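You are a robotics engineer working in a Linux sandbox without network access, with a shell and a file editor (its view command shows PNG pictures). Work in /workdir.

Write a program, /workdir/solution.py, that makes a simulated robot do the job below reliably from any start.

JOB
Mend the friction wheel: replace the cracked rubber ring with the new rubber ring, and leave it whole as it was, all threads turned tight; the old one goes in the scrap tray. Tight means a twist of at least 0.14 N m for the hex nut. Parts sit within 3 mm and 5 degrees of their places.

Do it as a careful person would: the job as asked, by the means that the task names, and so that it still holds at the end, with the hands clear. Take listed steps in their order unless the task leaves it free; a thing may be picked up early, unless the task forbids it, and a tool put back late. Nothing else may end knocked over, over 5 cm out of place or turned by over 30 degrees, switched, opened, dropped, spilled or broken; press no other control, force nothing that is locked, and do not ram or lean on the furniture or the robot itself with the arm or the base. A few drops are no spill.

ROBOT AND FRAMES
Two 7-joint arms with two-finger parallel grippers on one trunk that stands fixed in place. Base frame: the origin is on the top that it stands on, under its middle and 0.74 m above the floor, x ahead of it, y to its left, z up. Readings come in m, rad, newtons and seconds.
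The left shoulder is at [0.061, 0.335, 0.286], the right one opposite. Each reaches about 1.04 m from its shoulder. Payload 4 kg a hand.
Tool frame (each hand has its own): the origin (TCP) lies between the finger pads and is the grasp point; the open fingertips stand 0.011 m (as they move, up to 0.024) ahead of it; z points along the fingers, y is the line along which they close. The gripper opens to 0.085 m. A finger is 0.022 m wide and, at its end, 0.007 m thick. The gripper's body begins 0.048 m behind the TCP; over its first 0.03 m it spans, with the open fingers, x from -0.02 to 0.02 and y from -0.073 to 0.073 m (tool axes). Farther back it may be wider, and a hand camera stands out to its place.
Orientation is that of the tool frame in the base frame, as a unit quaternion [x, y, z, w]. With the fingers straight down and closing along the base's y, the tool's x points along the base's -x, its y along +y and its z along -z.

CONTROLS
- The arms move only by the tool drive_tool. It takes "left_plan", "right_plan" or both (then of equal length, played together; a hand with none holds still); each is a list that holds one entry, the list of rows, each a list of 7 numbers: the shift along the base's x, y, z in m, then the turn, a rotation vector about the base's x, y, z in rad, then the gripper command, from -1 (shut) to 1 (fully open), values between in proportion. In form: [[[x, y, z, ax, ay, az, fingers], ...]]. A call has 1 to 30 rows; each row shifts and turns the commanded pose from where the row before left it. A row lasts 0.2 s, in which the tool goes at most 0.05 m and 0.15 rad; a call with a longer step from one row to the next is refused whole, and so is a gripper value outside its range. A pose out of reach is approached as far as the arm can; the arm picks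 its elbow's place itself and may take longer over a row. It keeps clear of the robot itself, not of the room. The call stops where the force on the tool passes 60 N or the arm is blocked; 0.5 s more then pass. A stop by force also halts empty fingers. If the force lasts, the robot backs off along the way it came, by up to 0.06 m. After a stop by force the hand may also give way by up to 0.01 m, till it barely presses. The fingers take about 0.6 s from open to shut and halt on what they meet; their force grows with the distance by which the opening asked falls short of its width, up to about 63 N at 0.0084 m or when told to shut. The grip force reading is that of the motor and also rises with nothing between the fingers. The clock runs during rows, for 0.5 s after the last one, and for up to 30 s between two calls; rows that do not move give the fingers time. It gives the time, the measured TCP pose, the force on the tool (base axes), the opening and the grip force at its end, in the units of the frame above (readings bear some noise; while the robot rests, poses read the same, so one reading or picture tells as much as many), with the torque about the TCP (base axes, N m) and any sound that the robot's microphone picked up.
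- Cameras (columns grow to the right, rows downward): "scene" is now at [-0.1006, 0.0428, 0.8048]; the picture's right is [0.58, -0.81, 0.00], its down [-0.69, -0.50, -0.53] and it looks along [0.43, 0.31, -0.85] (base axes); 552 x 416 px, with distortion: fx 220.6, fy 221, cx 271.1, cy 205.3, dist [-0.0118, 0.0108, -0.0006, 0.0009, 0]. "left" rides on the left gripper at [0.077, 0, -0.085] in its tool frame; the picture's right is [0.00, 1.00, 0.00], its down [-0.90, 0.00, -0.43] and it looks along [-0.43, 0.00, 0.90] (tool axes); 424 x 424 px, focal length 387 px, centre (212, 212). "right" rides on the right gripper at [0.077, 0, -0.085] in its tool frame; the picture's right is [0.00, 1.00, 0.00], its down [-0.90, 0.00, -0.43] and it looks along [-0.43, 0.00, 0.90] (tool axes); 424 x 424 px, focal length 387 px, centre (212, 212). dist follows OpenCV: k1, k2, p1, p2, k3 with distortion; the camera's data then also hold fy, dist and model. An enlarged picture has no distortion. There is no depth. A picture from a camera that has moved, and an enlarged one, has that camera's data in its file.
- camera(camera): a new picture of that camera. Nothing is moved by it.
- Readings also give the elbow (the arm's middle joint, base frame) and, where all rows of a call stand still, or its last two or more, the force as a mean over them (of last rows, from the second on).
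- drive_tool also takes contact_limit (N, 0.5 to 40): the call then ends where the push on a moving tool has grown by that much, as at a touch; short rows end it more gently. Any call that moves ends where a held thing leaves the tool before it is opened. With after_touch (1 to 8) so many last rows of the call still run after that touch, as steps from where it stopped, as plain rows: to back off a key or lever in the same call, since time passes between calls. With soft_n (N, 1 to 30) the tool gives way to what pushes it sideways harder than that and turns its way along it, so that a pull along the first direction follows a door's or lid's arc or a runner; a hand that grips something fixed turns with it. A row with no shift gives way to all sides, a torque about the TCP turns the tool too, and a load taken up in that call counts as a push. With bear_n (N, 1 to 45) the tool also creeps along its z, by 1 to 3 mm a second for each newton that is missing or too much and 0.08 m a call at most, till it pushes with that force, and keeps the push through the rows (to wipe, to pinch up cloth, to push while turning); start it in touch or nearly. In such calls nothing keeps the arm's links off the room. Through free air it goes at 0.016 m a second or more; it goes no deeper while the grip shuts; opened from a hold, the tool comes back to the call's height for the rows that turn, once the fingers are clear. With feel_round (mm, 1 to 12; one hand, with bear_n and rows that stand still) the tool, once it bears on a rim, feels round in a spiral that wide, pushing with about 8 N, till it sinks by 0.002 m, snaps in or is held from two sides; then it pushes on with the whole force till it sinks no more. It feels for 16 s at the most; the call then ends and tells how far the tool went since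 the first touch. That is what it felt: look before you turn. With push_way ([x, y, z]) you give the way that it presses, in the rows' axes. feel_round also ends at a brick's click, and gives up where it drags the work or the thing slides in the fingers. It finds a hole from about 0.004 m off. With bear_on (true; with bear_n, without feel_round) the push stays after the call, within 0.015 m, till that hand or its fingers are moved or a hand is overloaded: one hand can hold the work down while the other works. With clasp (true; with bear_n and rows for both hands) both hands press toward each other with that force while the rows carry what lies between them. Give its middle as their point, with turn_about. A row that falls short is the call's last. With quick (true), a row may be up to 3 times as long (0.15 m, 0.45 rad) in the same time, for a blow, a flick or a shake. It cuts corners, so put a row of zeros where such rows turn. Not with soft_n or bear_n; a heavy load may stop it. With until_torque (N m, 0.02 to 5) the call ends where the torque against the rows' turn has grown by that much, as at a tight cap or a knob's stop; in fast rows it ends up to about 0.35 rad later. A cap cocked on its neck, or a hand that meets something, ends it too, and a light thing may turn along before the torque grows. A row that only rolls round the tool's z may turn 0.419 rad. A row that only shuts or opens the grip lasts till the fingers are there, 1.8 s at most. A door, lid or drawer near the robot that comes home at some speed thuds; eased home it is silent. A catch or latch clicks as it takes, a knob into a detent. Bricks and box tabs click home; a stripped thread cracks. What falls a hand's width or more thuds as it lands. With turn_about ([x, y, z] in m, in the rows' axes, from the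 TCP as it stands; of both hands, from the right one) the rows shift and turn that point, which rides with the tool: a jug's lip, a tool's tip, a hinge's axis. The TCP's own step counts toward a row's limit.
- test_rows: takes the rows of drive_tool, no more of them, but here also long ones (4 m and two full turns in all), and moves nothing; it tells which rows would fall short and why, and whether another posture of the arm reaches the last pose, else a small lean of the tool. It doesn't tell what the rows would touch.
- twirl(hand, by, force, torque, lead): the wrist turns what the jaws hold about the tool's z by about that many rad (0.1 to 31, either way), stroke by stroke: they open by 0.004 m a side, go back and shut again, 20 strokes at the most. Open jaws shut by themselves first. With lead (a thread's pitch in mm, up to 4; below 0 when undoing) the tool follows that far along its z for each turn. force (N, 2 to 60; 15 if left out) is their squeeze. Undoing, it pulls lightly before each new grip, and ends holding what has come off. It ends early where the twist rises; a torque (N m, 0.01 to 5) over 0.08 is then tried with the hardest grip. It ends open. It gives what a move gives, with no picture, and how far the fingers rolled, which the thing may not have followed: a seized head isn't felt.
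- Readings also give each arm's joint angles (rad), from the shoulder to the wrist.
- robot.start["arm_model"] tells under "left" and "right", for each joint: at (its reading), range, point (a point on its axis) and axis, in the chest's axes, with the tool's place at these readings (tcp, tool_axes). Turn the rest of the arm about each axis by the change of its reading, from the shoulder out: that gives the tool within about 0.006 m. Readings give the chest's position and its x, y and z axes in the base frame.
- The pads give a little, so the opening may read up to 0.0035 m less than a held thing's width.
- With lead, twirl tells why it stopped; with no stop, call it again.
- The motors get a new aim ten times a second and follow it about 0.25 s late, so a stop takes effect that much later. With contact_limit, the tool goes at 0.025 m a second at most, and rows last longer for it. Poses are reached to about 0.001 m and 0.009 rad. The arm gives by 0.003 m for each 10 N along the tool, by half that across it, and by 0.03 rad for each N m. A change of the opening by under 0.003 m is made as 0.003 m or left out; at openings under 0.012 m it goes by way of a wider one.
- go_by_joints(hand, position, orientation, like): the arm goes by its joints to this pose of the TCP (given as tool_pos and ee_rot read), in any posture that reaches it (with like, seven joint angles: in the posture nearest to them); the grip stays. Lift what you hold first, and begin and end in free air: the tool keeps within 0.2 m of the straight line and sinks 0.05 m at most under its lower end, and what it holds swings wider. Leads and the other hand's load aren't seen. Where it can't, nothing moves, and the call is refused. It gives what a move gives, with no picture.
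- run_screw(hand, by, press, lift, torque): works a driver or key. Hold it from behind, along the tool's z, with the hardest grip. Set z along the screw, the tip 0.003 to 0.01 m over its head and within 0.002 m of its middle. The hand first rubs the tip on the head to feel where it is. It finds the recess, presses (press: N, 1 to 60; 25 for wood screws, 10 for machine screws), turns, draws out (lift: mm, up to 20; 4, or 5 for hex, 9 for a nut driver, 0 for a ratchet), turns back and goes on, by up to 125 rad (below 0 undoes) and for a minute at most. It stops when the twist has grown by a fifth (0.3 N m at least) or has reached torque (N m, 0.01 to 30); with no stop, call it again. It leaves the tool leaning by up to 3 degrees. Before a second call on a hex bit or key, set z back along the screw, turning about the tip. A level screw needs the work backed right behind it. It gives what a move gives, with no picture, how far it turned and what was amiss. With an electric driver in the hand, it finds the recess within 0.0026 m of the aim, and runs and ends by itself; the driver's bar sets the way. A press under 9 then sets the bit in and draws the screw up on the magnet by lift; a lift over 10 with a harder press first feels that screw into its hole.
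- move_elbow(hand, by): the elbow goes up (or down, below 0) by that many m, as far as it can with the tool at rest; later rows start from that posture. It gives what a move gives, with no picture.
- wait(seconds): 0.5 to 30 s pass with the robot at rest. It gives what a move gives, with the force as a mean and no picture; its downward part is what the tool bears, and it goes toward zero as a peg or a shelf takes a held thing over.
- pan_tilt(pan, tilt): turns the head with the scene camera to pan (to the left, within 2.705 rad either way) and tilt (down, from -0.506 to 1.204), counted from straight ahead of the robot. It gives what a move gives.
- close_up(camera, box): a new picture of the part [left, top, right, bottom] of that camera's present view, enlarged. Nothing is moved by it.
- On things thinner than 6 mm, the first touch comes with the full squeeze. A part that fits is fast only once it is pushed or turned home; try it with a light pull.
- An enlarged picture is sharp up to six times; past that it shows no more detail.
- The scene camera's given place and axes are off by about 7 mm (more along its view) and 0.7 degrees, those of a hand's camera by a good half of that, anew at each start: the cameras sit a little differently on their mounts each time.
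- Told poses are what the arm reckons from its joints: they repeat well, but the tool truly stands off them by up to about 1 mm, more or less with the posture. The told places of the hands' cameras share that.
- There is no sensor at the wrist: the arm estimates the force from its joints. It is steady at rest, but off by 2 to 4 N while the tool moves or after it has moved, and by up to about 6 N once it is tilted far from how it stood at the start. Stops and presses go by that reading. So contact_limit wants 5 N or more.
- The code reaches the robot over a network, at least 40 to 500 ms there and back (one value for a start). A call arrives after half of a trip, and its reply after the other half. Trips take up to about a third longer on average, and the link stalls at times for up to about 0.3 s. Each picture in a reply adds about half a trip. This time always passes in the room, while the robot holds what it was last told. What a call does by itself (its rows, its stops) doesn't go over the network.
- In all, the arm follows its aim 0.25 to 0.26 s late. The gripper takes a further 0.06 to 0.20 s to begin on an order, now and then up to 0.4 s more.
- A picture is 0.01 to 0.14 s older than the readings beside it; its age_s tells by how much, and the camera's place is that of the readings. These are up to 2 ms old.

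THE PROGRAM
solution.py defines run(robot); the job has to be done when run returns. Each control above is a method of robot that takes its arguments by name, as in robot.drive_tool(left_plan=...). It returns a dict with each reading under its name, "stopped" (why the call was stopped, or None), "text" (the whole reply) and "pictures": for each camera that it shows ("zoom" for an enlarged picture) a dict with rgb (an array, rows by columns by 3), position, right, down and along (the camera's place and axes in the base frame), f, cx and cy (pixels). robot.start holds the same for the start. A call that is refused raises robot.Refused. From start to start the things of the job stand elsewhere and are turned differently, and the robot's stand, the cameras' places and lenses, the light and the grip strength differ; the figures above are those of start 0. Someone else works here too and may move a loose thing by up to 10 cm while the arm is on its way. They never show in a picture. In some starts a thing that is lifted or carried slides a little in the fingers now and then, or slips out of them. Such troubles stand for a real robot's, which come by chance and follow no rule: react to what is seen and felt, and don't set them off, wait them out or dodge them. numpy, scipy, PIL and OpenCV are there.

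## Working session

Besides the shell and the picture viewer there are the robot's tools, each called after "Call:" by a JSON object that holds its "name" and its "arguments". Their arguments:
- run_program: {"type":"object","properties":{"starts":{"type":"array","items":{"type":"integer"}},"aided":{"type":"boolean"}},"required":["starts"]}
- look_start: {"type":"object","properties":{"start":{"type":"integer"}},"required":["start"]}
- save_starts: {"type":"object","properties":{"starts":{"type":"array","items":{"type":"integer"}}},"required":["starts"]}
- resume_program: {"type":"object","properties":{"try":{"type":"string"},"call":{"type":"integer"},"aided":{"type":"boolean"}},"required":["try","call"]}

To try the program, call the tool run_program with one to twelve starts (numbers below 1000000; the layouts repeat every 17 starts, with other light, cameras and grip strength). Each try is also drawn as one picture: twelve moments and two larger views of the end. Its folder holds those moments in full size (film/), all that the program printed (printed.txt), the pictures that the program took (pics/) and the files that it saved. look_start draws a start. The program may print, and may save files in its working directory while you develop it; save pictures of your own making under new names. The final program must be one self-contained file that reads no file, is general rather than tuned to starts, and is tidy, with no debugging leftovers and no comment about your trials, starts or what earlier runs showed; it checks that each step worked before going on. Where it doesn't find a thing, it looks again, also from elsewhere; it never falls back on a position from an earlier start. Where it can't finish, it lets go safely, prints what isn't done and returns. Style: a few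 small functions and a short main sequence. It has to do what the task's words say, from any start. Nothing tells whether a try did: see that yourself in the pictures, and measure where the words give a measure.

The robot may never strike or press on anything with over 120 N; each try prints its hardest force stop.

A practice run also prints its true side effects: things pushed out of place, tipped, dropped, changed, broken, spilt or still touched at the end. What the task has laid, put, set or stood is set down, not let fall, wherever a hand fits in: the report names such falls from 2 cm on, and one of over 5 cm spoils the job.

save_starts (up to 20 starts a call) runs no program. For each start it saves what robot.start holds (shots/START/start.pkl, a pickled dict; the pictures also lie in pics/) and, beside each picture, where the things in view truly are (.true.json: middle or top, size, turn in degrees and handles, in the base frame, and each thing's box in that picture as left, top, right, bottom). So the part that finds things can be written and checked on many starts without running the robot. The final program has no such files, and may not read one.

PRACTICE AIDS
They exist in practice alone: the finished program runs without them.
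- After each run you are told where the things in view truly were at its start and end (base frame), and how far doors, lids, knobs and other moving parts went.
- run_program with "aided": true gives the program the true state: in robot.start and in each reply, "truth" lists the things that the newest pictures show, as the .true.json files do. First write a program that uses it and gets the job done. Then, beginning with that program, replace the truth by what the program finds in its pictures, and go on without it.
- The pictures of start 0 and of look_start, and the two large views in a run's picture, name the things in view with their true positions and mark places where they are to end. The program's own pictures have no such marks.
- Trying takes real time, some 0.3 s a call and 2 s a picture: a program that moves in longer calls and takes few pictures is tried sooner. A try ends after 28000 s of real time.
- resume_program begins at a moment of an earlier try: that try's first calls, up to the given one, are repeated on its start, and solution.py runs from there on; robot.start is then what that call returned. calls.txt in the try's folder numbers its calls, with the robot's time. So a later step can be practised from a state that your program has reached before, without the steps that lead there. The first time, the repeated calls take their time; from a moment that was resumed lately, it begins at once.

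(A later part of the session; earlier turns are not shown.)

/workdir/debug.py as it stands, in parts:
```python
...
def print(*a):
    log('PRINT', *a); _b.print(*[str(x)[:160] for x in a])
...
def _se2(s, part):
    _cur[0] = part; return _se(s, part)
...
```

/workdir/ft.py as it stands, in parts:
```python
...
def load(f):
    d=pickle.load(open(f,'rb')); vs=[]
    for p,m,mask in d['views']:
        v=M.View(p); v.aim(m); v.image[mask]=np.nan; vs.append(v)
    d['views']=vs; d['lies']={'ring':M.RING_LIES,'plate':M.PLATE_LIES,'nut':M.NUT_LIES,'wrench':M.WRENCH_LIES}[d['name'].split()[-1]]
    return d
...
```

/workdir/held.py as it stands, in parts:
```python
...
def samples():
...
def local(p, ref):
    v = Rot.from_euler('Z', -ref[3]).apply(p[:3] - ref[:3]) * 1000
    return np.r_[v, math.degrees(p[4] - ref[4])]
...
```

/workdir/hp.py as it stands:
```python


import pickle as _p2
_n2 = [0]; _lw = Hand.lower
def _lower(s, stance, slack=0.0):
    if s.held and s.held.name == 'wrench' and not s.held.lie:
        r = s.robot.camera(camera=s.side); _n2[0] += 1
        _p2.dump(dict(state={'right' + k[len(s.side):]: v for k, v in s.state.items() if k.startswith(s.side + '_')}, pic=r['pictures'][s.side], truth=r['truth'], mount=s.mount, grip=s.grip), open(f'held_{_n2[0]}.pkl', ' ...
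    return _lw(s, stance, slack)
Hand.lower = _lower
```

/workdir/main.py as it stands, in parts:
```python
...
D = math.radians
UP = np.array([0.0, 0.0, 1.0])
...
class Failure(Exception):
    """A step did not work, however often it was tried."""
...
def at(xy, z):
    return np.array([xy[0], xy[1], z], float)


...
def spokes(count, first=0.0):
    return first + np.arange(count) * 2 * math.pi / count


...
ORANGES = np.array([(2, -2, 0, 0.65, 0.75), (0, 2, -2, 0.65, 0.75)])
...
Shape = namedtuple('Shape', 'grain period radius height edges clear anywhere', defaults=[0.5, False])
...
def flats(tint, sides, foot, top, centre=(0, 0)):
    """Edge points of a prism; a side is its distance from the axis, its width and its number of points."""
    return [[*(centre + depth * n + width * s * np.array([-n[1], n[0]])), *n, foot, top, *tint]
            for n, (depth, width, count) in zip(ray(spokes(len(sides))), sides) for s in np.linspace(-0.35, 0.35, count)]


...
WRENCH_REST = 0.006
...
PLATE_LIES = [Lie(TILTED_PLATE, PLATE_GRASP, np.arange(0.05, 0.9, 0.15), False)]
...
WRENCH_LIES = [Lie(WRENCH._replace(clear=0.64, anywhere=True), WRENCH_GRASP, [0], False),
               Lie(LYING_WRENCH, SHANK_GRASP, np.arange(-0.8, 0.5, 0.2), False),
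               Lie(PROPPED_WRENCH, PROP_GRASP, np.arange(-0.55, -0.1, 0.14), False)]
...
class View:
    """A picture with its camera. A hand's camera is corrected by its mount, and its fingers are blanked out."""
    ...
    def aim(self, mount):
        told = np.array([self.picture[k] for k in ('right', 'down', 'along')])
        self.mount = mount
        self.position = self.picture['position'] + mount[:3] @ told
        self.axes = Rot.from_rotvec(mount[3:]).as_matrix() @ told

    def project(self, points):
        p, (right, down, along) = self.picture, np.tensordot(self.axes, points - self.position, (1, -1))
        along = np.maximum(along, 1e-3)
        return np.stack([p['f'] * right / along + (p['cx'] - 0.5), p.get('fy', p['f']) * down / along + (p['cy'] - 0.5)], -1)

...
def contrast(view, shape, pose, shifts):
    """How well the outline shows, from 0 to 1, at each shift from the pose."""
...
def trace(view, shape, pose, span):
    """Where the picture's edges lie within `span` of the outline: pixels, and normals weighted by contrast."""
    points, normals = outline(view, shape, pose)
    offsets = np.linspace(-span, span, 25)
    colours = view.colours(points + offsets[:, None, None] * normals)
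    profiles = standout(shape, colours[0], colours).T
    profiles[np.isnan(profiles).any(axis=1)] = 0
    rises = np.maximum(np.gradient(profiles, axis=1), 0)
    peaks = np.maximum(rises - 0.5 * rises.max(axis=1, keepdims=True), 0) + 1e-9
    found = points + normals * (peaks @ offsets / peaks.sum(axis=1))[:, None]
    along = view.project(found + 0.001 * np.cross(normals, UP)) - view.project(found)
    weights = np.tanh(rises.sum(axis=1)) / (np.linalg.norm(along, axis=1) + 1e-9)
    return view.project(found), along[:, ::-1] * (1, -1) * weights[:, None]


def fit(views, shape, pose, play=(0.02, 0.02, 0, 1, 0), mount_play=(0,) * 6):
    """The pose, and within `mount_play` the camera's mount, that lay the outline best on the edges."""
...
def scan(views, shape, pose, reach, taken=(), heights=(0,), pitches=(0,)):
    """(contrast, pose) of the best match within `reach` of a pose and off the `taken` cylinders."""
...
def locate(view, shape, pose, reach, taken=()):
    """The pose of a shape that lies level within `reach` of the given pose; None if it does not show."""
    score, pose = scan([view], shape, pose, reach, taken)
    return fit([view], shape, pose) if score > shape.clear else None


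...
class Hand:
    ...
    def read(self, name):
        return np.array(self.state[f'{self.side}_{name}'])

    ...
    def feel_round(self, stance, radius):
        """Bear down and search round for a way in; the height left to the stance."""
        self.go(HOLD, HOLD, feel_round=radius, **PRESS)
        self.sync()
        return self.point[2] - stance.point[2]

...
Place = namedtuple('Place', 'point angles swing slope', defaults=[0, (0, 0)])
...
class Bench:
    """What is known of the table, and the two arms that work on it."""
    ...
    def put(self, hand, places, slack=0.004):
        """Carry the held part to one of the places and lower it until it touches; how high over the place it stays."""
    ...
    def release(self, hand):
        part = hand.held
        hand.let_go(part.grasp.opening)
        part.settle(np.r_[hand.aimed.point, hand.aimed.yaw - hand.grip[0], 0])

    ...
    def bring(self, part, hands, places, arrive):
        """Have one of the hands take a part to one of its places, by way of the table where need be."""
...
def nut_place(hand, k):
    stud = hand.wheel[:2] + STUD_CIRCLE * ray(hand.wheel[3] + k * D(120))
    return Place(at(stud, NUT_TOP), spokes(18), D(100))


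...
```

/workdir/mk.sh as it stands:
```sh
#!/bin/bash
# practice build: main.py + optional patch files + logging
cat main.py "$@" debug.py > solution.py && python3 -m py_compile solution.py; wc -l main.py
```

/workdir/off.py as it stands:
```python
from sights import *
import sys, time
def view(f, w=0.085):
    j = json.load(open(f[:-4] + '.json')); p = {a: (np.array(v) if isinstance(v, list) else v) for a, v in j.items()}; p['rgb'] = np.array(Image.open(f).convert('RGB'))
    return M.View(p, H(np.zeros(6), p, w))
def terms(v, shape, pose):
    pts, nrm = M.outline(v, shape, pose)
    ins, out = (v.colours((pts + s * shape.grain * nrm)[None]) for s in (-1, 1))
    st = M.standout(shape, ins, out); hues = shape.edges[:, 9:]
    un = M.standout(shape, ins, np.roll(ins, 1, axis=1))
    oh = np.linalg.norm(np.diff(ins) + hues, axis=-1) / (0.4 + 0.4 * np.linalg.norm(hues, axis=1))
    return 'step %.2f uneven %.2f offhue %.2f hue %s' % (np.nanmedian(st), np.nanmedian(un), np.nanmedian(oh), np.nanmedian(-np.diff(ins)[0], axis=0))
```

View /tmp/m.png

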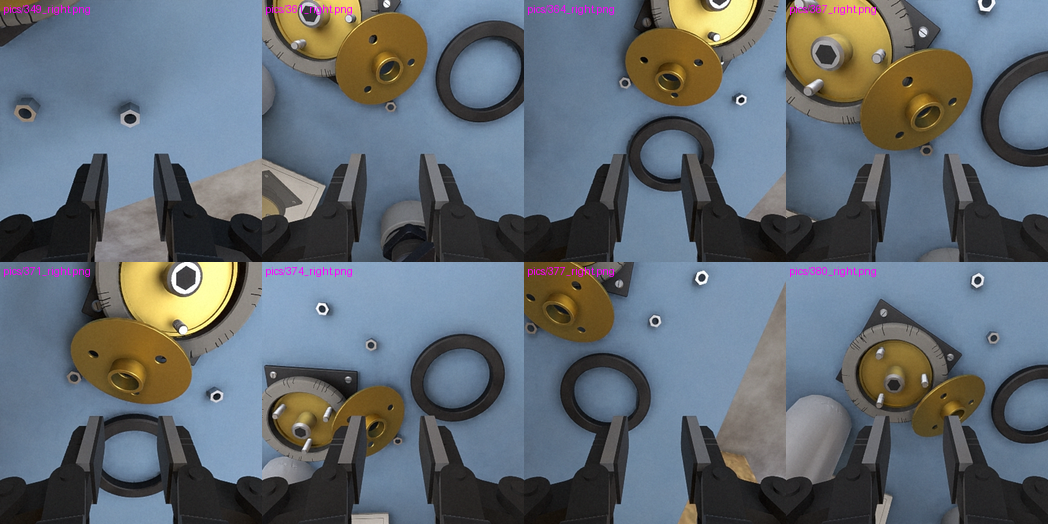

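```bash
cd /workdir; cat > t1.py <<'E'
from off import *
d = 'runs/074_start391/pics/'
for fa, fb, reach in (('361', '364', 0.11), ('367', '371', 0.062), ('413', '416', 0.062)):
    vs = [view(d + f + '_right.png', 0.028) for f in (fa, fb)]
    heights = np.arange(0, 0.075, 0.012); lie = M.PLATE_LIES[0]
    s, p = M.scan(vs, lie.shape, np.array([0.2, 0.2, 0, 0, 0]), reach, [], heights, lie.pitches)
    q = M.fit(vs, lie.shape, p, (0.02, 0.02, 0.02, 1, 0.3))
    print(fa, fb, '%.2f' % s, p, '->', q)
    for v in vs: print('   ', M.contrast(v, lie.shape, q, np.zeros((1, 3))), terms(v, lie.shape, q))
E
python3 t1.py; ls runs/*/fallen_*.pkl | wc -l; ls *.py | tr '\n' ' '
```

```text
361 364 0.78 [ 0.2    0.2    0.012 -1.45   0.5  ] -> [ 0.1998  0.2016  0.0234 -1.4988  0.5567]
    [0.7998] step 3.04 uneven 0.09 offhue 0.25 hue [0.2561 0.7527]
    [0.7977] step 2.87 uneven 0.10 offhue 0.23 hue [0.2785 0.79  ]
367 371 0.70 [ 0.198   0.198   0.024  -1.5708  0.65  ] -> [ 0.1994  0.2004  0.0268 -1.5393  0.575 ]
    [0.7325] step 2.58 uneven 0.13 offhue 0.26 hue [0.2415 0.7206]
    [0.7664] step 2.77 uneven 0.10 offhue 0.25 hue [0.2619 0.7522]
413 416 0.69 [ 0.198   0.198   0.024  -1.5708  0.65  ] -> [ 0.1992  0.2006  0.0269 -1.5538  0.5722]
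    [0.7349] step 2.54 uneven 0.11 offhue 0.27 hue [0.2399 0.7146]
    [0.7726] step 2.79 uneven 0.10 offhue 0.25 hue [0.253  0.7611]
1381
bl.py blstat.py cases.py cfstat.py cnt.py core.py debug.py dev.py dmont.py dtest.py dtest2.py dtest3.py ends.py exp.py expn.py fallen.py fast.py fr.py ft.py fv.py gfit.py held.py hp.py lib.py main.py main_v1.py main_v10.py main_v11.py main_v12.py main_v2.py main_v3.py main_v4.py main_v5.py main_v6.py main_v7.py main_v8.py main_v9.py mont.py motion.py names.py nd.py ne.py ne2.py ne3.py off.py ortho.py pk.py probe.py pv.py r337.py sc.py seize.py sights.py slip.py slipn.py slipw.py solution.py t1.py t2.py t3.py topple.py tq.py tq2.py tq3.py vision.py vtest.py vtest2.py vtest3.py vtest4.py we.py where.py wr.py ws.py wt.py wt2.py wt3.py 
```

```bash
cd /workdir; ls runs/074_start391/pics/*.png | head -14 | xargs -n1 basename | tr '\n' ' '; cat > t1.py <<'E'
from off import *
d = 'runs/074_start391/pics/'
cal = [view(f) for f in sorted(glob.glob(d + '0[0-3]*_right.png'))[1:5]]
pose = np.array([0.2, 0.28, 0, np.pi, 0])
for v in cal: pose = M.locate(v, M.WHEEL, pose, 0.05)
print(M.fit(cal, M.WHEEL, pose, (0.02, 0.02, 0.0003, 1, 0), (0.004,) * 3 + (0.007,) * 3)); mount = cal[0].mount; print(mount * 1000)
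for fa, fb, reach in (('361', '364', 0.11), ('367', '371', 0.062), ('413', '416', 0.062)):
  for off in ((0, 0), (0.002, 0.002), (-0.002, 0.001)):
    vs = [view(d + f + '_right.png', 0.028) for f in (fa, fb)]
    for v in vs: v.aim(mount)
    heights = np.arange(0, 0.075, 0.012); lie = M.PLATE_LIES[0]
    s, p = M.scan(vs, lie.shape, np.array([0.2 + off[0], 0.2 + off[1], 0, 0, 0]), reach, [], heights, lie.pitches)
    q = M.fit(vs, lie.shape, p, (0.02, 0.02, 0.02, 1, 0.3))
    print(fa, fb, '%.2f' % s, p, '->', q, [M.contrast(v, lie.shape, q, np.zeros((1, 3))) for v in vs])
E
python3 t1.py
```

```text
000_left.png 000_right.png 000_scene.png 007_scene.png 011_right.png 014_right.png 017_right.png 021_right.png 026_left.png 030_left.png 033_left.png 036_left.png 037_scene.png 040_left.png [0.2002 0.2819 0.     3.1413 0.    ]
[-0.5013  2.1517  3.8737  3.7712 -5.072  -0.3234]
361 364 0.81 [ 0.2     0.2     0.036  -1.5708  0.65  ] -> [ 0.1988  0.1989  0.0302 -1.4713  0.5939] [array([0.8058]), array([0.8205])]
361 364 0.78 [ 0.197   0.197   0.024  -1.5708  0.65  ] -> [ 0.1984  0.1987  0.0278 -1.2415  0.5552] [array([0.6044]), array([0.6024])]
361 364 0.80 [ 0.198   0.201   0.036  -1.5708  0.65  ] -> [ 0.1988  0.1989  0.0302 -1.4775  0.5949] [array([0.8086]), array([0.8188])]
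367 371 0.71 [ 0.198   0.198   0.036  -1.5708  0.65  ] -> [ 0.1979  0.1984  0.0318 -1.0532  0.5489] [array([0.3994]), array([0.3731])]
367 371 0.75 [ 0.2     0.2     0.036  -1.5708  0.65  ] -> [ 0.1983  0.1985  0.0325 -1.0546  0.5522] [array([0.406]), array([0.3688])]
367 371 0.74 [ 0.201   0.199   0.036  -1.5708  0.65  ] -> [ 0.1983  0.1986  0.0323 -1.0562  0.5524] [array([0.4052]), array([0.3716])]
413 416 0.69 [ 0.198   0.198   0.036  -1.5708  0.65  ] -> [ 0.1981  0.1984  0.0323 -1.0388  0.5579] [array([0.3776]), array([0.3399])]
413 416 0.76 [ 0.2     0.2     0.036  -1.5708  0.65  ] -> [ 0.1984  0.1987  0.032  -1.084   0.5513] [array([0.3891]), array([0.3792])]
413 416 0.74 [ 0.201   0.199   0.036  -1.5708  0.65  ] -> [ 0.1982  0.1985  0.0321 -1.0481  0.5512] [array([0.3791]), array([0.3536])]
```

```bash
cd /workdir; python3 - <<'E'
s = open('main.py').read()
a = """    along = view.project(found + 0.001 * np.cross(normals, UP)) - view.project(found)
"""
b = """    tangents = np.cross(normals, Rot.from_euler('ZY', pose[3:]).apply(UP))
    along = view.project(found + 0.001 * tangents) - view.project(found)
"""
assert s.count(a) == 1
open('main.py', 'w').write(s.replace(a, b))
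E
python3 t1.py | tail -9 | cut -c1-150; cat > t2.py <<'E'
import glob, pickle, sys, numpy as np, main as M, main_v12 as O
np.set_printoptions(precision=3, suppress=True, linewidth=200)
def mk(mod, rec):
    vs = []
    for pic, mount, mask in rec['views']:
        v = mod.View(pic); v.aim(mount); v.image[mask] = np.nan; vs.append(v)
    return vs
rows = []
for f in sorted(glob.glob('runs/*/fallen_*.pkl'))[int(sys.argv[1])::2]:
    rec = pickle.load(open(f, 'rb'))
    if 'nut' in rec['name'] or rec['reach'] > 0.1: continue
    lies = {'wrench': M.WRENCH_LIES[1:], 'side plate': M.PLATE_LIES}.get(rec['name'], M.RING_LIES)
    vs = mk(M, rec); best = None
    for lie in lies:
        heights = np.arange(0, 0.075, min(4 * lie.shape.grain, 0.012))
        s, p = M.scan(vs, lie.shape, np.r_[rec['point'][:2], 0, 0, 0], 0.03, rec['taken'], heights, lie.pitches)
        if best is None or s > best[0]: best = s, p, lie
    s, p, lie = best
    sc = lambda q: np.mean([M.contrast(v, lie.shape, q, np.zeros((1, 3))) for v in vs])
    a, b = (mod.fit(vs, lie.shape, p, (0.02, 0.02, 0.02, 1, 0.3)) for mod in (O, M))
    rows.append((s, sc(a), sc(b)))
    if abs(sc(a) - sc(b)) > 0.03 or sc(b) < s - 0.06: print(f[5:], rec['name'][:7], np.array(rows[-1]), a[2:], b[2:], flush=True)
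print(len(rows), np.mean(rows, axis=0))
E
(timeout 550 python3 t2.py 0 > /tmp/a0.txt 2>&1 &  timeout 550 python3 t2.py 1 > /tmp/a1.txt 2>&1; wait); cat /tmp/a0.txt /tmp/a1.txt | cut -c1-130 | tail -50
```

```text
361 364 0.81 [ 0.2     0.2     0.036  -1.5708  0.65  ] -> [ 0.1987  0.1988  0.0295 -1.6215  0.5998] [array([0.8109]), array([0.809])]
361 364 0.78 [ 0.197   0.197   0.024  -1.5708  0.65  ] -> [ 0.1987  0.1988  0.0294 -1.6216  0.5998] [array([0.8108]), array([0.8091])]
361 364 0.80 [ 0.198   0.201   0.036  -1.5708  0.65  ] -> [ 0.1987  0.1988  0.0294 -1.6219  0.5996] [array([0.8111]), array([0.8093])]
367 371 0.71 [ 0.198   0.198   0.036  -1.5708  0.65  ] -> [ 0.1986  0.1983  0.0299 -1.6153  0.6009] [array([0.7601]), array([0.7638])]
367 371 0.75 [ 0.2     0.2     0.036  -1.5708  0.65  ] -> [ 0.1986  0.1983  0.0299 -1.6153  0.6009] [array([0.7601]), array([0.7638])]
367 371 0.74 [ 0.201   0.199   0.036  -1.5708  0.65  ] -> [ 0.1986  0.1983  0.0299 -1.6154  0.6009] [array([0.76]), array([0.7639])]
413 416 0.69 [ 0.198   0.198   0.036  -1.5708  0.65  ] -> [ 0.1988  0.1986  0.0302 -1.6163  0.6009] [array([0.7492]), array([0.7707])]
413 416 0.76 [ 0.2     0.2     0.036  -1.5708  0.65  ] -> [ 0.1988  0.1986  0.0302 -1.6164  0.601 ] [array([0.7494]), array([0.7708])]
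413 416 0.74 [ 0.201   0.199   0.036  -1.5708  0.65  ] -> [ 0.1988  0.1986  0.0302 -1.6164  0.601 ] [array([0.7494]), array([0.7706])]
Traceback (most recent call last):
  File "/workdir/t2.py", line 11, in <module>
    if 'nut' in rec['name'] or rec['reach'] > 0.1: continue
                               ~~~^^^^^^^^^
KeyError: 'reach'
Traceback (most recent call last):
  File "/workdir/t2.py", line 11, in <module>
    if 'nut' in rec['name'] or rec['reach'] > 0.1: continue
                               ~~~^^^^^^^^^
KeyError: 'reach'
```

```bash
cd /workdir; sed -i "s/rec\['reach'\] > 0.1/rec.get('reach', 1) > 0.1 or len(rec['views'][0]) != 3/" t2.py; (timeout 550 python3 t2.py 0 > /tmp/a0.txt 2>&1 &  timeout 550 python3 t2.py 1 > /tmp/a1.txt 2>&1; wait); cat /tmp/a0.txt /tmp/a1.txt | cut -c1-130 | tail -40
```

```text
038_start44/fallen_3.pkl wrench [0.377 0.32  0.315] [ 0.007 -2.118 -0.624] [ 0.006 -2.121 -0.658]
039_start20/fallen_11.pkl wrench [0.407 0.406 0.345] [ 0.052 -2.685 -0.616] [ 0.055 -2.558 -0.568]
039_start27/fallen_27.pkl wrench [0.319 0.249 0.283] [ 0.021  0.386 -0.607] [ 0.018  0.338 -0.592]
044_start18/fallen_10.pkl wrench [0.383 0.338 0.316] [ 0.052 -2.689 -0.575] [ 0.062 -2.689 -0.507]
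044_start20/fallen_10.pkl wrench [0.389 0.437 0.389] [ 0.01   1.926 -0.622] [ 0.012  1.931 -0.577]
044_start23/fallen_10.pkl wrench [0.455 0.386 0.383] [-0.009 -0.392 -0.564] [ 0.003 -0.358 -0.59 ]
044_start23/fallen_16.pkl wrench [0.469 0.414 0.398] [-0.004 -0.39  -0.559] [ 0.005 -0.359 -0.563]
044_start24/fallen_58.pkl wrench [0.667 0.606 0.595] [ 0.009 -2.061 -0.399] [ 0.009 -2.057 -0.398]
044_start24/fallen_64.pkl wrench [0.656 0.596 0.591] [ 0.008 -2.057 -0.399] [ 0.009 -2.056 -0.398]
050_start24/fallen_40.pkl wrench [0.382 0.299 0.299] [ 0.02  -3.161 -0.136] [ 0.021 -3.161 -0.133]
054_start24/fallen_4.pkl wrench [0.667 0.594 0.583] [ 0.007 -2.051 -0.413] [ 0.008 -2.05  -0.404]
065_start349/fallen_34.pkl wrench [0.396 0.277 0.22 ] [ 0.05  -2.579 -0.482] [ 0.04  -2.582 -0.488]
065_start349/fallen_67.pkl wrench [0.412 0.364 0.293] [ 0.033 -2.447 -0.58 ] [ 0.024 -2.577 -0.471]
065_start352/fallen_19.pkl wrench [0.411 0.393 0.359] [ 0.067 -1.739 -0.525] [ 0.068 -1.737 -0.506]
130 [0.53  0.532 0.53 ]
033_start25/fallen_10.pkl cracked [0.776 0.639 0.778] [0.03  0.954 0.385] [0.029 1.483 0.432]
033_start25/fallen_12.pkl cracked [0.777 0.639 0.782] [0.031 0.893 0.374] [0.029 1.487 0.43 ]
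033_start25/fallen_14.pkl cracked [0.777 0.655 0.77 ] [0.03  0.98  0.386] [0.028 1.484 0.425]
033_start25/fallen_16.pkl cracked [0.77  0.639 0.775] [0.03  0.963 0.379] [0.028 1.482 0.421]
033_start25/fallen_20.pkl cracked [0.777 0.713 0.766] [0.028 1.043 0.37 ] [0.027 1.468 0.407]
033_start25/fallen_22.pkl cracked [0.766 0.679 0.762] [0.029 0.945 0.363] [0.028 1.481 0.416]
036_start47/fallen_14.pkl cracked [0.756 0.657 0.72 ] [0.035 0.412 0.035] [0.035 0.49  0.033]
037_start44/fallen_3.pkl wrench [0.356 0.338 0.378] [ 0.012 -1.638 -0.608] [ 0.019 -1.633 -0.555]
038_start18/fallen_103.pkl wrench [0.337 0.273 0.277] [ 0.021 -1.695 -0.427] [ 0.021 -1.7   -0.426]
038_start18/fallen_107.pkl wrench [0.326 0.175 0.183] [ 0.057 -0.906 -0.586] [ 0.057 -0.906 -0.588]
038_start18/fallen_125.pkl wrench [0.341 0.208 0.215] [ 0.049 -1.526 -0.393] [ 0.05  -1.545 -0.383]
038_start18/fallen_87.pkl wrench [0.33  0.234 0.232] [ 0.052 -1.529 -0.48 ] [ 0.052 -1.529 -0.479]
044_start24/fallen_10.pkl wrench [0.638 0.574 0.573] [ 0.007 -2.05  -0.41 ] [ 0.008 -2.045 -0.406]
044_start24/fallen_16.pkl wrench [0.663 0.613 0.601] [ 0.008 -2.063 -0.399] [ 0.008 -2.058 -0.4  ]
044_start24/fallen_34.pkl wrench [0.669 0.6   0.596] [ 0.007 -2.057 -0.405] [ 0.007 -2.056 -0.405]
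044_start27/fallen_16.pkl wrench [0.307 0.188 0.211] [ 0.031 -1.077 -0.577] [ 0.029 -1.05  -0.598]
050_start24/fallen_28.pkl wrench [0.406 0.37  0.339] [ 0.037 -1.8   -0.626] [ 0.04  -1.735 -0.541]
050_start24/fallen_4.pkl wrench [0.676 0.633 0.615] [ 0.008 -2.072 -0.398] [ 0.008 -2.065 -0.401]
065_start327/fallen_34.pkl wrench [0.343 0.269 0.269] [ 0.017  1.232 -0.511] [ 0.016  1.233 -0.514]
065_start349/fallen_1.pkl wrench [0.412 0.384 0.308] [ 0.014 -3.049 -0.551] [ 0.016 -3.042 -0.604]
065_start349/fallen_40.pkl wrench [0.372 0.323 0.29 ] [ 0.05   1.335 -0.586] [ 0.051  1.363 -0.601]
065_start349/fallen_97.pkl wrench [0.413 0.287 0.286] [ 0.031 -0.213 -0.168] [ 0.031 -0.214 -0.167]
065_start352/fallen_61.pkl wrench [0.627 0.497 0.496] [ 0.016 -2.017 -0.368] [ 0.016 -2.017 -0.369]
067_start354/fallen_4.pkl wrench [0.394 0.327 0.31 ] [-0.     1.456 -0.58 ] [ 0.001  1.54  -0.447]
144 [0.535 0.525 0.528]
```

```bash
cd /workdir; cp main.py main_v13.py; cat > t3.py <<'E'
from held import *
S = list(samples()); L = np.array([local(t, n) for f, d, h, n, t in S]); print(len(S))
idx = list(np.argsort(-np.abs(L[:, 3]))[:4]) + [0, 5, 20, 30]
ims = []
for i in idx:
    print(S[i][0][5:], L[i]); ims.append(S[i][1]['pic']['rgb'][:, 132:292])
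cv2.imwrite('/tmp/m.png', np.hstack(ims)[..., ::-1])
print(np.sort(L[:, 3]))
E
python3 t3.py
```

```text
48
068_start349/held_7.pkl [-3.1 -0.3 -4.8  2.4]
068_start325/held_7.pkl [-5.2 -0.7 -4.5  2.1]
068_start325/held_8.pkl [-4.5 -0.3 -3.8  2.1]
068_start356/held_7.pkl [ 0.2 -0.8 -2.2  1.7]
068_start325/held_1.pkl [-3.8  0.4  1.1  0.3]
068_start325/held_6.pkl [-3.7 -0.1 -3.4  0.9]
068_start329/held_4.pkl [0.4 0.2 0.3 0.3]
068_start349/held_5.pkl [-0.2 -0.1  0.4  0. ]
[-1.1 -1.1 -0.9 -0.9 -0.8 -0.7 -0.4 -0.3 -0.3 -0.3 -0.2 -0.1 -0.1 -0.1 -0.1 -0.1 -0.1 -0.   0.   0.   0.   0.   0.1  0.1  0.1  0.1  0.1  0.1  0.2  0.2  0.2  0.2  0.3  0.3  0.9  0.9  0.9  0.9  1.
  1.   1.   1.   1.2  1.2  1.7  2.1  2.1  2.4]
```

View /tmp/m.png

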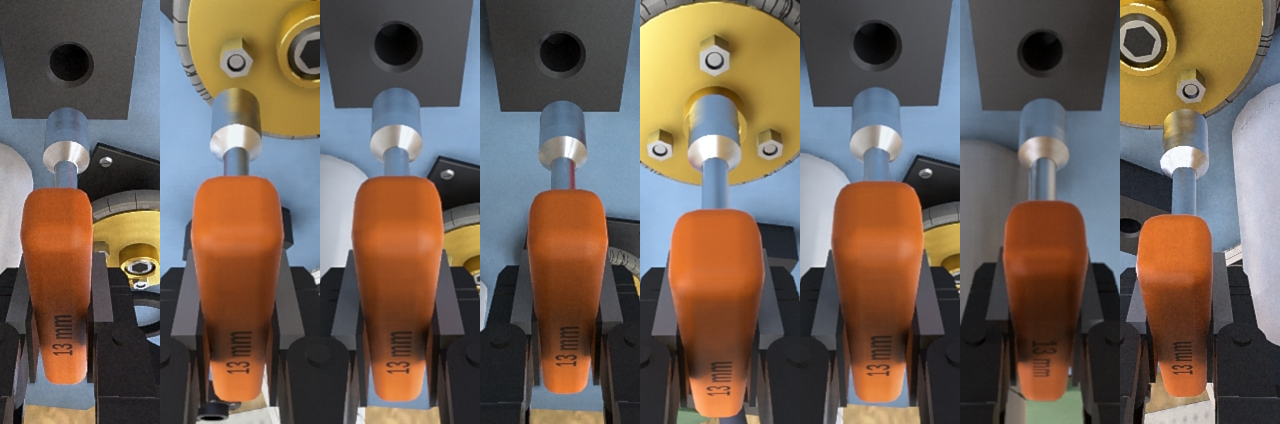

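```bash
cd /workdir; cat > t3.py <<'E'
from held import *
import time
S = list(samples())
def shape(foot, top, half=0.008, length=0.045, n=8):
    return Shape(0.002, D(180), 0.045, 0, np.array(flats(ORANGES[0], [(length, 0.008, 4), (half, 0.11, n)] * 2, foot, top)), 0.5, True)
def est(d, h, nominal, sh, blank):
    v = View(d['pic'], h) if blank else View(d['pic']); v.aim(d['mount'])
    mid = np.r_[nominal[:3] + Rot.from_euler('ZY', nominal[3:]).apply(UP * 0.091), nominal[3:]]
    s, p = scan([v], sh._replace(period=D(10)), mid, 0.012, (), np.arange(-0.014, 0.005, 0.002), np.radians([-8, -4, 0, 4, 8]))
    p = fit([v], sh, p, (0.02, 0.02, 0.02, 0, 0.3))
    s2 = contrast(v, sh, p, np.zeros((1, 3)))[0]
    return s2, np.r_[p[:3] - Rot.from_euler('ZY', p[3:]).apply(UP * 0.091), p[3:]]
if __name__ == '__main__':
  for name, sh, blank in (('a', shape(-0.008, 0.007), True), ('b', shape(-0.008, 0.007), False), ('c', shape(-0.008, 0.007, 0.0078, 0.044), False), ('d', shape(-0.009, 0.009, 0.0078, 0.044), False)):
    t0 = time.time(); E = []; sc = []
    for f, d, h, nominal, true in S:
        s, p = est(d, h, nominal, sh, blank); E.append(local(p, nominal) - local(true, nominal)); sc.append(s)
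    E = np.array(E); runs = np.array([f.split('/')[1] for f, *_ in S])
    R = np.concatenate([E[runs == r] - np.median(E[runs == r], axis=0) for r in set(runs)])
    print(name, 'score %.2f..%.2f' % (min(sc), max(sc)), 'bias', np.median(E, axis=0), 'sd', E.std(axis=0), 'sd within run', R.std(axis=0), 'max', np.abs(R).max(axis=0), '%.1fs' % ((time.time() - t0) / len(S)))
E
python3 t3.py
```

```text
a score 0.32..0.48 bias [-15.   -2.4  -1.9   3.5] sd [11.1  2.6  3.7  3. ] sd within run [10.1  2.3  3.3  2.5] max [33.8  6.9 11.7  7.9] 0.0s
b score 0.54..0.72 bias [-9.7 -0.3 -0.4  2.1] sd [3.  1.2 0.6 1.4] sd within run [2.3 0.8 0.5 0.9] max [11.6  2.6  1.3  6. ] 0.0s
c score 0.54..0.71 bias [-7.3 -0.3  0.5  1.9] sd [3.  1.1 0.6 1.4] sd within run [2.4 0.8 0.5 1. ] max [12.3  2.5  1.3  6. ] 0.0s
d score 0.55..0.72 bias [-9.  -0.3 -1.7  1.3] sd [2.  1.1 0.6 0.8] sd within run [1.7 0.8 0.5 0.7] max [5.1 2.5 1.1 3.5] 0.0s
```

```bash
cd /workdir; cat > wr2.py <<'E'


TRIES = 5
def take_the_wheel_apart(bench):
    Bench.search = lambda s, part: (_ for _ in ()).throw(Failure('LOST ' + part.name)) if part is s.wrench else _se2(s, part)
    for _ in range(2):
        bench.bring(bench.wrench, [bench.near], lambda: [nut_place(bench.near, 0)], lambda hand: _tour(bench, hand))
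    raise Failure('ENOUGH')


def _tour(bench, hand):
    for k in (0, 1, 2, 0):
        bench.put(hand, [nut_place(hand, k)._replace(point=nut_place(hand, k).point + UP * 0.02)], 0)
    left = bench.put(hand, [Place(at(bench.stand.pose, WRENCH_REST), spokes(2, bench.stand.pose[3]))])
    if 0.022 < left < 0.06:
        left = hand.feel_round(hand.aimed, 10)
    if not -0.003 < left <= 0.022:
        raise Failure('MISSED')
    bench.release(hand)
    return True
E
./mk.sh wr2.py hp.py
```

```text
1272 main.py
```

Call:
{"name": "run_program", "arguments": {"starts": [389,366,391,385,390,393,378,379], "aided": true}}

```text
start 389: the program ran to its end; ended at 146 s after 89 calls; force stops 0; side effects: none; picture: runs/075_start389/film.png
truly, at the start (base frame, m): new rubber ring middle [0.316, -0.381, 0.007], turned -159.0 degrees; side plate middle [0.2, -0.27, 0.056], turned 90.0 degrees; cracked rubber ring middle [0.2, -0.27, 0.04], turned 90.0 degrees; scrap top [0.17, 0.054, 0.004], turned 93.0 degrees; socket wrench middle [0.074, -0.167, 0.057], turned 119.0 degrees; scrap tray middle [0.17, 0.054, 0.015], turned 93.0 degrees; wrench stand middle [0.074, -0.167, 0.019], turned 119.0 degrees
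truly, at the end (base frame, m): new rubber ring middle [0.316, -0.381, 0.007], turned -159.0 degrees; side plate middle [0.2, -0.27, 0.056], turned 90.0 degrees; hex nut middle [0.165, -0.27, 0.055], turned 90.0 degrees; hex nut middle [0.217, -0.3, 0.055], turned 90.0 degrees; hex nut middle [0.217, -0.24, 0.055], turned 90.0 degrees; cracked rubber ring middle [0.2, -0.27, 0.04], turned 90.0 degrees; scrap top [0.17, 0.054, 0.004], turned 93.0 degrees; scrap tray middle [0.17, 0.054, 0.015], turned 93.0 degrees
Giving up (ENOUGH). Not done: take the wheel apart, change the ring, put the wheel together, tighten the nuts

start 366: the program ran to its end; ended at 197 s after 97 calls; force stops 0; side effects: none; picture: runs/075_start366/film.png
truly, at the start (base frame, m): new rubber ring middle [0.297, -0.513, 0.007], turned 99.0 degrees; side plate middle [0.2, -0.32, 0.056], turned 90.0 degrees; cracked rubber ring middle [0.2, -0.32, 0.04], turned 90.0 degrees; scrap top [0.22, -0.026, 0.004], turned 79.0 degrees; scrap tray middle [0.22, -0.026, 0.015], turned 79.0 degrees
truly, at the end (base frame, m): new rubber ring middle [0.297, -0.513, 0.007], turned 99.0 degrees; side plate middle [0.2, -0.32, 0.056], turned 90.0 degrees; hex nut middle [0.165, -0.32, 0.055], turned 90.0 degrees; hex nut middle [0.217, -0.35, 0.055], turned 90.0 degrees; hex nut middle [0.217, -0.29, 0.055], turned 90.0 degrees; cracked rubber ring middle [0.2, -0.32, 0.04], turned 90.0 degrees; scrap top [0.22, -0.026, 0.004], turned 79.0 degrees; scrap tray middle [0.22, -0.026, 0.015], turned 79.0 degrees
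Giving up (ENOUGH). Not done: take the wheel apart, change the ring, put the wheel together, tighten the nuts

start 391: the program ran to its end; ended at 150 s after 95 calls; force stops 0; side effects: none; picture: runs/075_start391/film.png
truly, at the start (base frame, m): new rubber ring middle [0.259, 0.083, 0.007], turned 17.0 degrees; side plate middle [0.2, 0.28, 0.056], turned 90.0 degrees; hex nut middle [0.165, 0.28, 0.055], turned 90.0 degrees; hex nut middle [0.218, 0.25, 0.055], turned 90.0 degrees; hex nut middle [0.218, 0.31, 0.055], turned 90.0 degrees; cracked rubber ring middle [0.2, 0.28, 0.04], turned 90.0 degrees; scrap tray middle [0.24, 0.617, 0.015], turned 74.0 degrees; socket wrench middle [0.073, 0.467, 0.057], turned 85.0 degrees; wrench stand middle [0.073, 0.467, 0.019], turned 85.0 degrees
truly, at the end (base frame, m): new rubber ring middle [0.259, 0.083, 0.007], turned 17.0 degrees; side plate middle [0.2, 0.28, 0.056], turned 90.0 degrees; hex nut middle [0.165, 0.28, 0.055], turned 90.0 degrees; hex nut middle [0.218, 0.25, 0.055], turned 90.0 degrees; hex nut middle [0.218, 0.31, 0.055], turned 90.0 degrees; cracked rubber ring middle [0.2, 0.28, 0.04], turned 90.0 degrees; scrap top [0.24, 0.617, 0.004], turned 74.0 degrees; scrap tray middle [0.24, 0.617, 0.015], turned 74.0 degrees; socket wrench middle [0.074, 0.467, 0.057], turned 86.0 degrees; wrench stand middle [0.073, 0.467, 0.019], turned 85.0 degrees
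Giving up (ENOUGH). Not done: take the wheel apart, change the ring, put the wheel together, tighten the nuts

start 385: the program ran to its end; ended at 166 s after 93 calls; force stops 0; side effects: none; picture: runs/075_start385/film.png
truly, at the start (base frame, m): new rubber ring middle [0.213, -0.559, 0.007], turned 103.0 degrees; side plate middle [0.2, -0.32, 0.056], turned 90.0 degrees; cracked rubber ring middle [0.2, -0.32, 0.04], turned 90.0 degrees; scrap top [0.306, -0.093, 0.004], turned 88.0 degrees; scrap tray middle [0.306, -0.093, 0.015], turned 88.0 degrees; socket wrench middle [0.068, -0.124, 0.057], turned 87.0 degrees; wrench stand middle [0.068, -0.124, 0.019], turned 87.0 degrees
truly, at the end (base frame, m): new rubber ring middle [0.213, -0.559, 0.007], turned 103.0 degrees; side plate middle [0.2, -0.32, 0.056], turned 90.0 degrees; hex nut middle [0.165, -0.32, 0.055], turned 90.0 degrees; hex nut middle [0.217, -0.35, 0.055], turned 90.0 degrees; hex nut middle [0.217, -0.29, 0.055], turned 90.0 degrees; cracked rubber ring middle [0.2, -0.32, 0.04], turned 90.0 degrees; scrap top [0.306, -0.093, 0.004], turned 88.0 degrees; leaflet middle [-0.123, -0.415, 0.133], turned 89.0 degrees
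Giving up (ENOUGH). Not done: take the wheel apart, change the ring, put the wheel together, tighten the nuts

start 390: the program ran to its end; ended at 167 s after 93 calls; force stops 0; side effects: none; picture: runs/075_start390/film.png
truly, at the start (base frame, m): new rubber ring middle [0.217, -0.371, 0.007], turned -150.0 degrees; side plate middle [0.2, -0.22, 0.056], turned 90.0 degrees; cracked rubber ring middle [0.2, -0.22, 0.04], turned 90.0 degrees; scrap top [0.31, 0.041, 0.004], turned 84.0 degrees; scrap tray middle [0.31, 0.041, 0.015], turned 84.0 degrees; socket wrench middle [0.133, 0.011, 0.057], turned 101.0 degrees
truly, at the end (base frame, m): new rubber ring middle [0.217, -0.371, 0.007], turned -150.0 degrees; side plate middle [0.2, -0.22, 0.056], turned 90.0 degrees; hex nut middle [0.165, -0.22, 0.055], turned 90.0 degrees; hex nut middle [0.217, -0.25, 0.055], turned 90.0 degrees; hex nut middle [0.217, -0.19, 0.055], turned 90.0 degrees; cracked rubber ring middle [0.2, -0.22, 0.04], turned 90.0 degrees; scrap top [0.31, 0.041, 0.004], turned 84.0 degrees; scrap tray middle [0.31, 0.041, 0.015], turned 84.0 degrees; socket wrench middle [0.133, 0.011, 0.057], turned 101.0 degrees; wrench stand middle [0.133, 0.011, 0.019], turned 101.0 degrees
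Giving up (ENOUGH). Not done: take the wheel apart, change the ring, put the wheel together, tighten the nuts

start 393: the program ran to its end; ended at 157 s after 97 calls; force stops 0; side effects: none; picture: runs/075_start393/film.png
truly, at the start (base frame, m): new rubber ring middle [0.248, -0.514, 0.007], turned 108.0 degrees; side plate middle [0.2, -0.32, 0.056], turned 90.0 degrees; cracked rubber ring middle [0.2, -0.32, 0.04], turned 90.0 degrees; scrap top [0.278, -0.074, 0.004], turned 113.0 degrees; scrap tray middle [0.278, -0.074, 0.015], turned 113.0 degrees
truly, at the end (base frame, m): new rubber ring middle [0.248, -0.514, 0.007], turned 108.0 degrees; side plate middle [0.2, -0.32, 0.056], turned 90.0 degrees; hex nut middle [0.165, -0.32, 0.055], turned 90.0 degrees; hex nut middle [0.217, -0.35, 0.055], turned 90.0 degrees; hex nut middle [0.217, -0.29, 0.055], turned 90.0 degrees; cracked rubber ring middle [0.2, -0.32, 0.04], turned 90.0 degrees; scrap top [0.278, -0.074, 0.004], turned 113.0 degrees
Giving up (ENOUGH). Not done: take the wheel apart, change the ring, put the wheel together, tighten the nuts

start 378: the program ran to its end; ended at 174 s after 94 calls; force stops 0; side effects: none; picture: runs/075_start378/film.png
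truly, at the start (base frame, m): new rubber ring middle [0.19, -0.375, 0.007], turned -178.0 degrees; side plate middle [0.2, -0.22, 0.056], turned 90.0 degrees; hex nut middle [0.165, -0.22, 0.055], turned 90.0 degrees; hex nut middle [0.217, -0.25, 0.055], turned 90.0 degrees; cracked rubber ring middle [0.2, -0.22, 0.04], turned 90.0 degrees; scrap top [0.302, -0.017, 0.004], turned 93.0 degrees; scrap tray middle [0.302, -0.017, 0.015], turned 93.0 degrees
truly, at the end (base frame, m): new rubber ring middle [0.19, -0.375, 0.007], turned -178.0 degrees; side plate middle [0.2, -0.22, 0.056], turned 90.0 degrees; hex nut middle [0.165, -0.22, 0.055], turned 90.0 degrees; hex nut middle [0.217, -0.25, 0.055], turned 90.0 degrees; hex nut middle [0.217, -0.19, 0.055], turned 90.0 degrees; cracked rubber ring middle [0.2, -0.22, 0.04], turned 90.0 degrees; scrap top [0.302, -0.017, 0.004], turned 93.0 degrees; scrap tray middle [0.302, -0.017, 0.015], turned 93.0 degrees
Giving up (ENOUGH). Not done: take the wheel apart, change the ring, put the wheel together, tighten the nuts

start 379: the program ran to its end; ended at 159 s after 94 calls; force stops 0; side effects: none; picture: runs/075_start379/film.png
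truly, at the start (base frame, m): new rubber ring middle [0.291, -0.594, 0.007], turned 103.0 degrees; side plate middle [0.2, -0.32, 0.056], turned 90.0 degrees; cracked rubber ring middle [0.2, -0.32, 0.04], turned 90.0 degrees; scrap top [0.255, -0.004, 0.004], turned 101.0 degrees; scrap tray middle [0.255, -0.004, 0.015], turned 101.0 degrees
truly, at the end (base frame, m): new rubber ring middle [0.291, -0.594, 0.007], turned 103.0 degrees; side plate middle [0.2, -0.32, 0.056], turned 90.0 degrees; hex nut middle [0.165, -0.32, 0.055], turned 90.0 degrees; hex nut middle [0.217, -0.35, 0.055], turned 90.0 degrees; hex nut middle [0.217, -0.29, 0.055], turned 90.0 degrees; cracked rubber ring middle [0.2, -0.32, 0.04], turned 90.0 degrees; scrap top [0.255, -0.004, 0.004], turned 101.0 degrees; leaflet middle [-0.133, -0.432, 0.133], turned 90.0 degrees; scrap tray middle [0.255, -0.004, 0.015], turned 101.0 degrees
Giving up (ENOUGH). Not done: take the wheel apart, change the ring, put the wheel together, tighten the nuts
```

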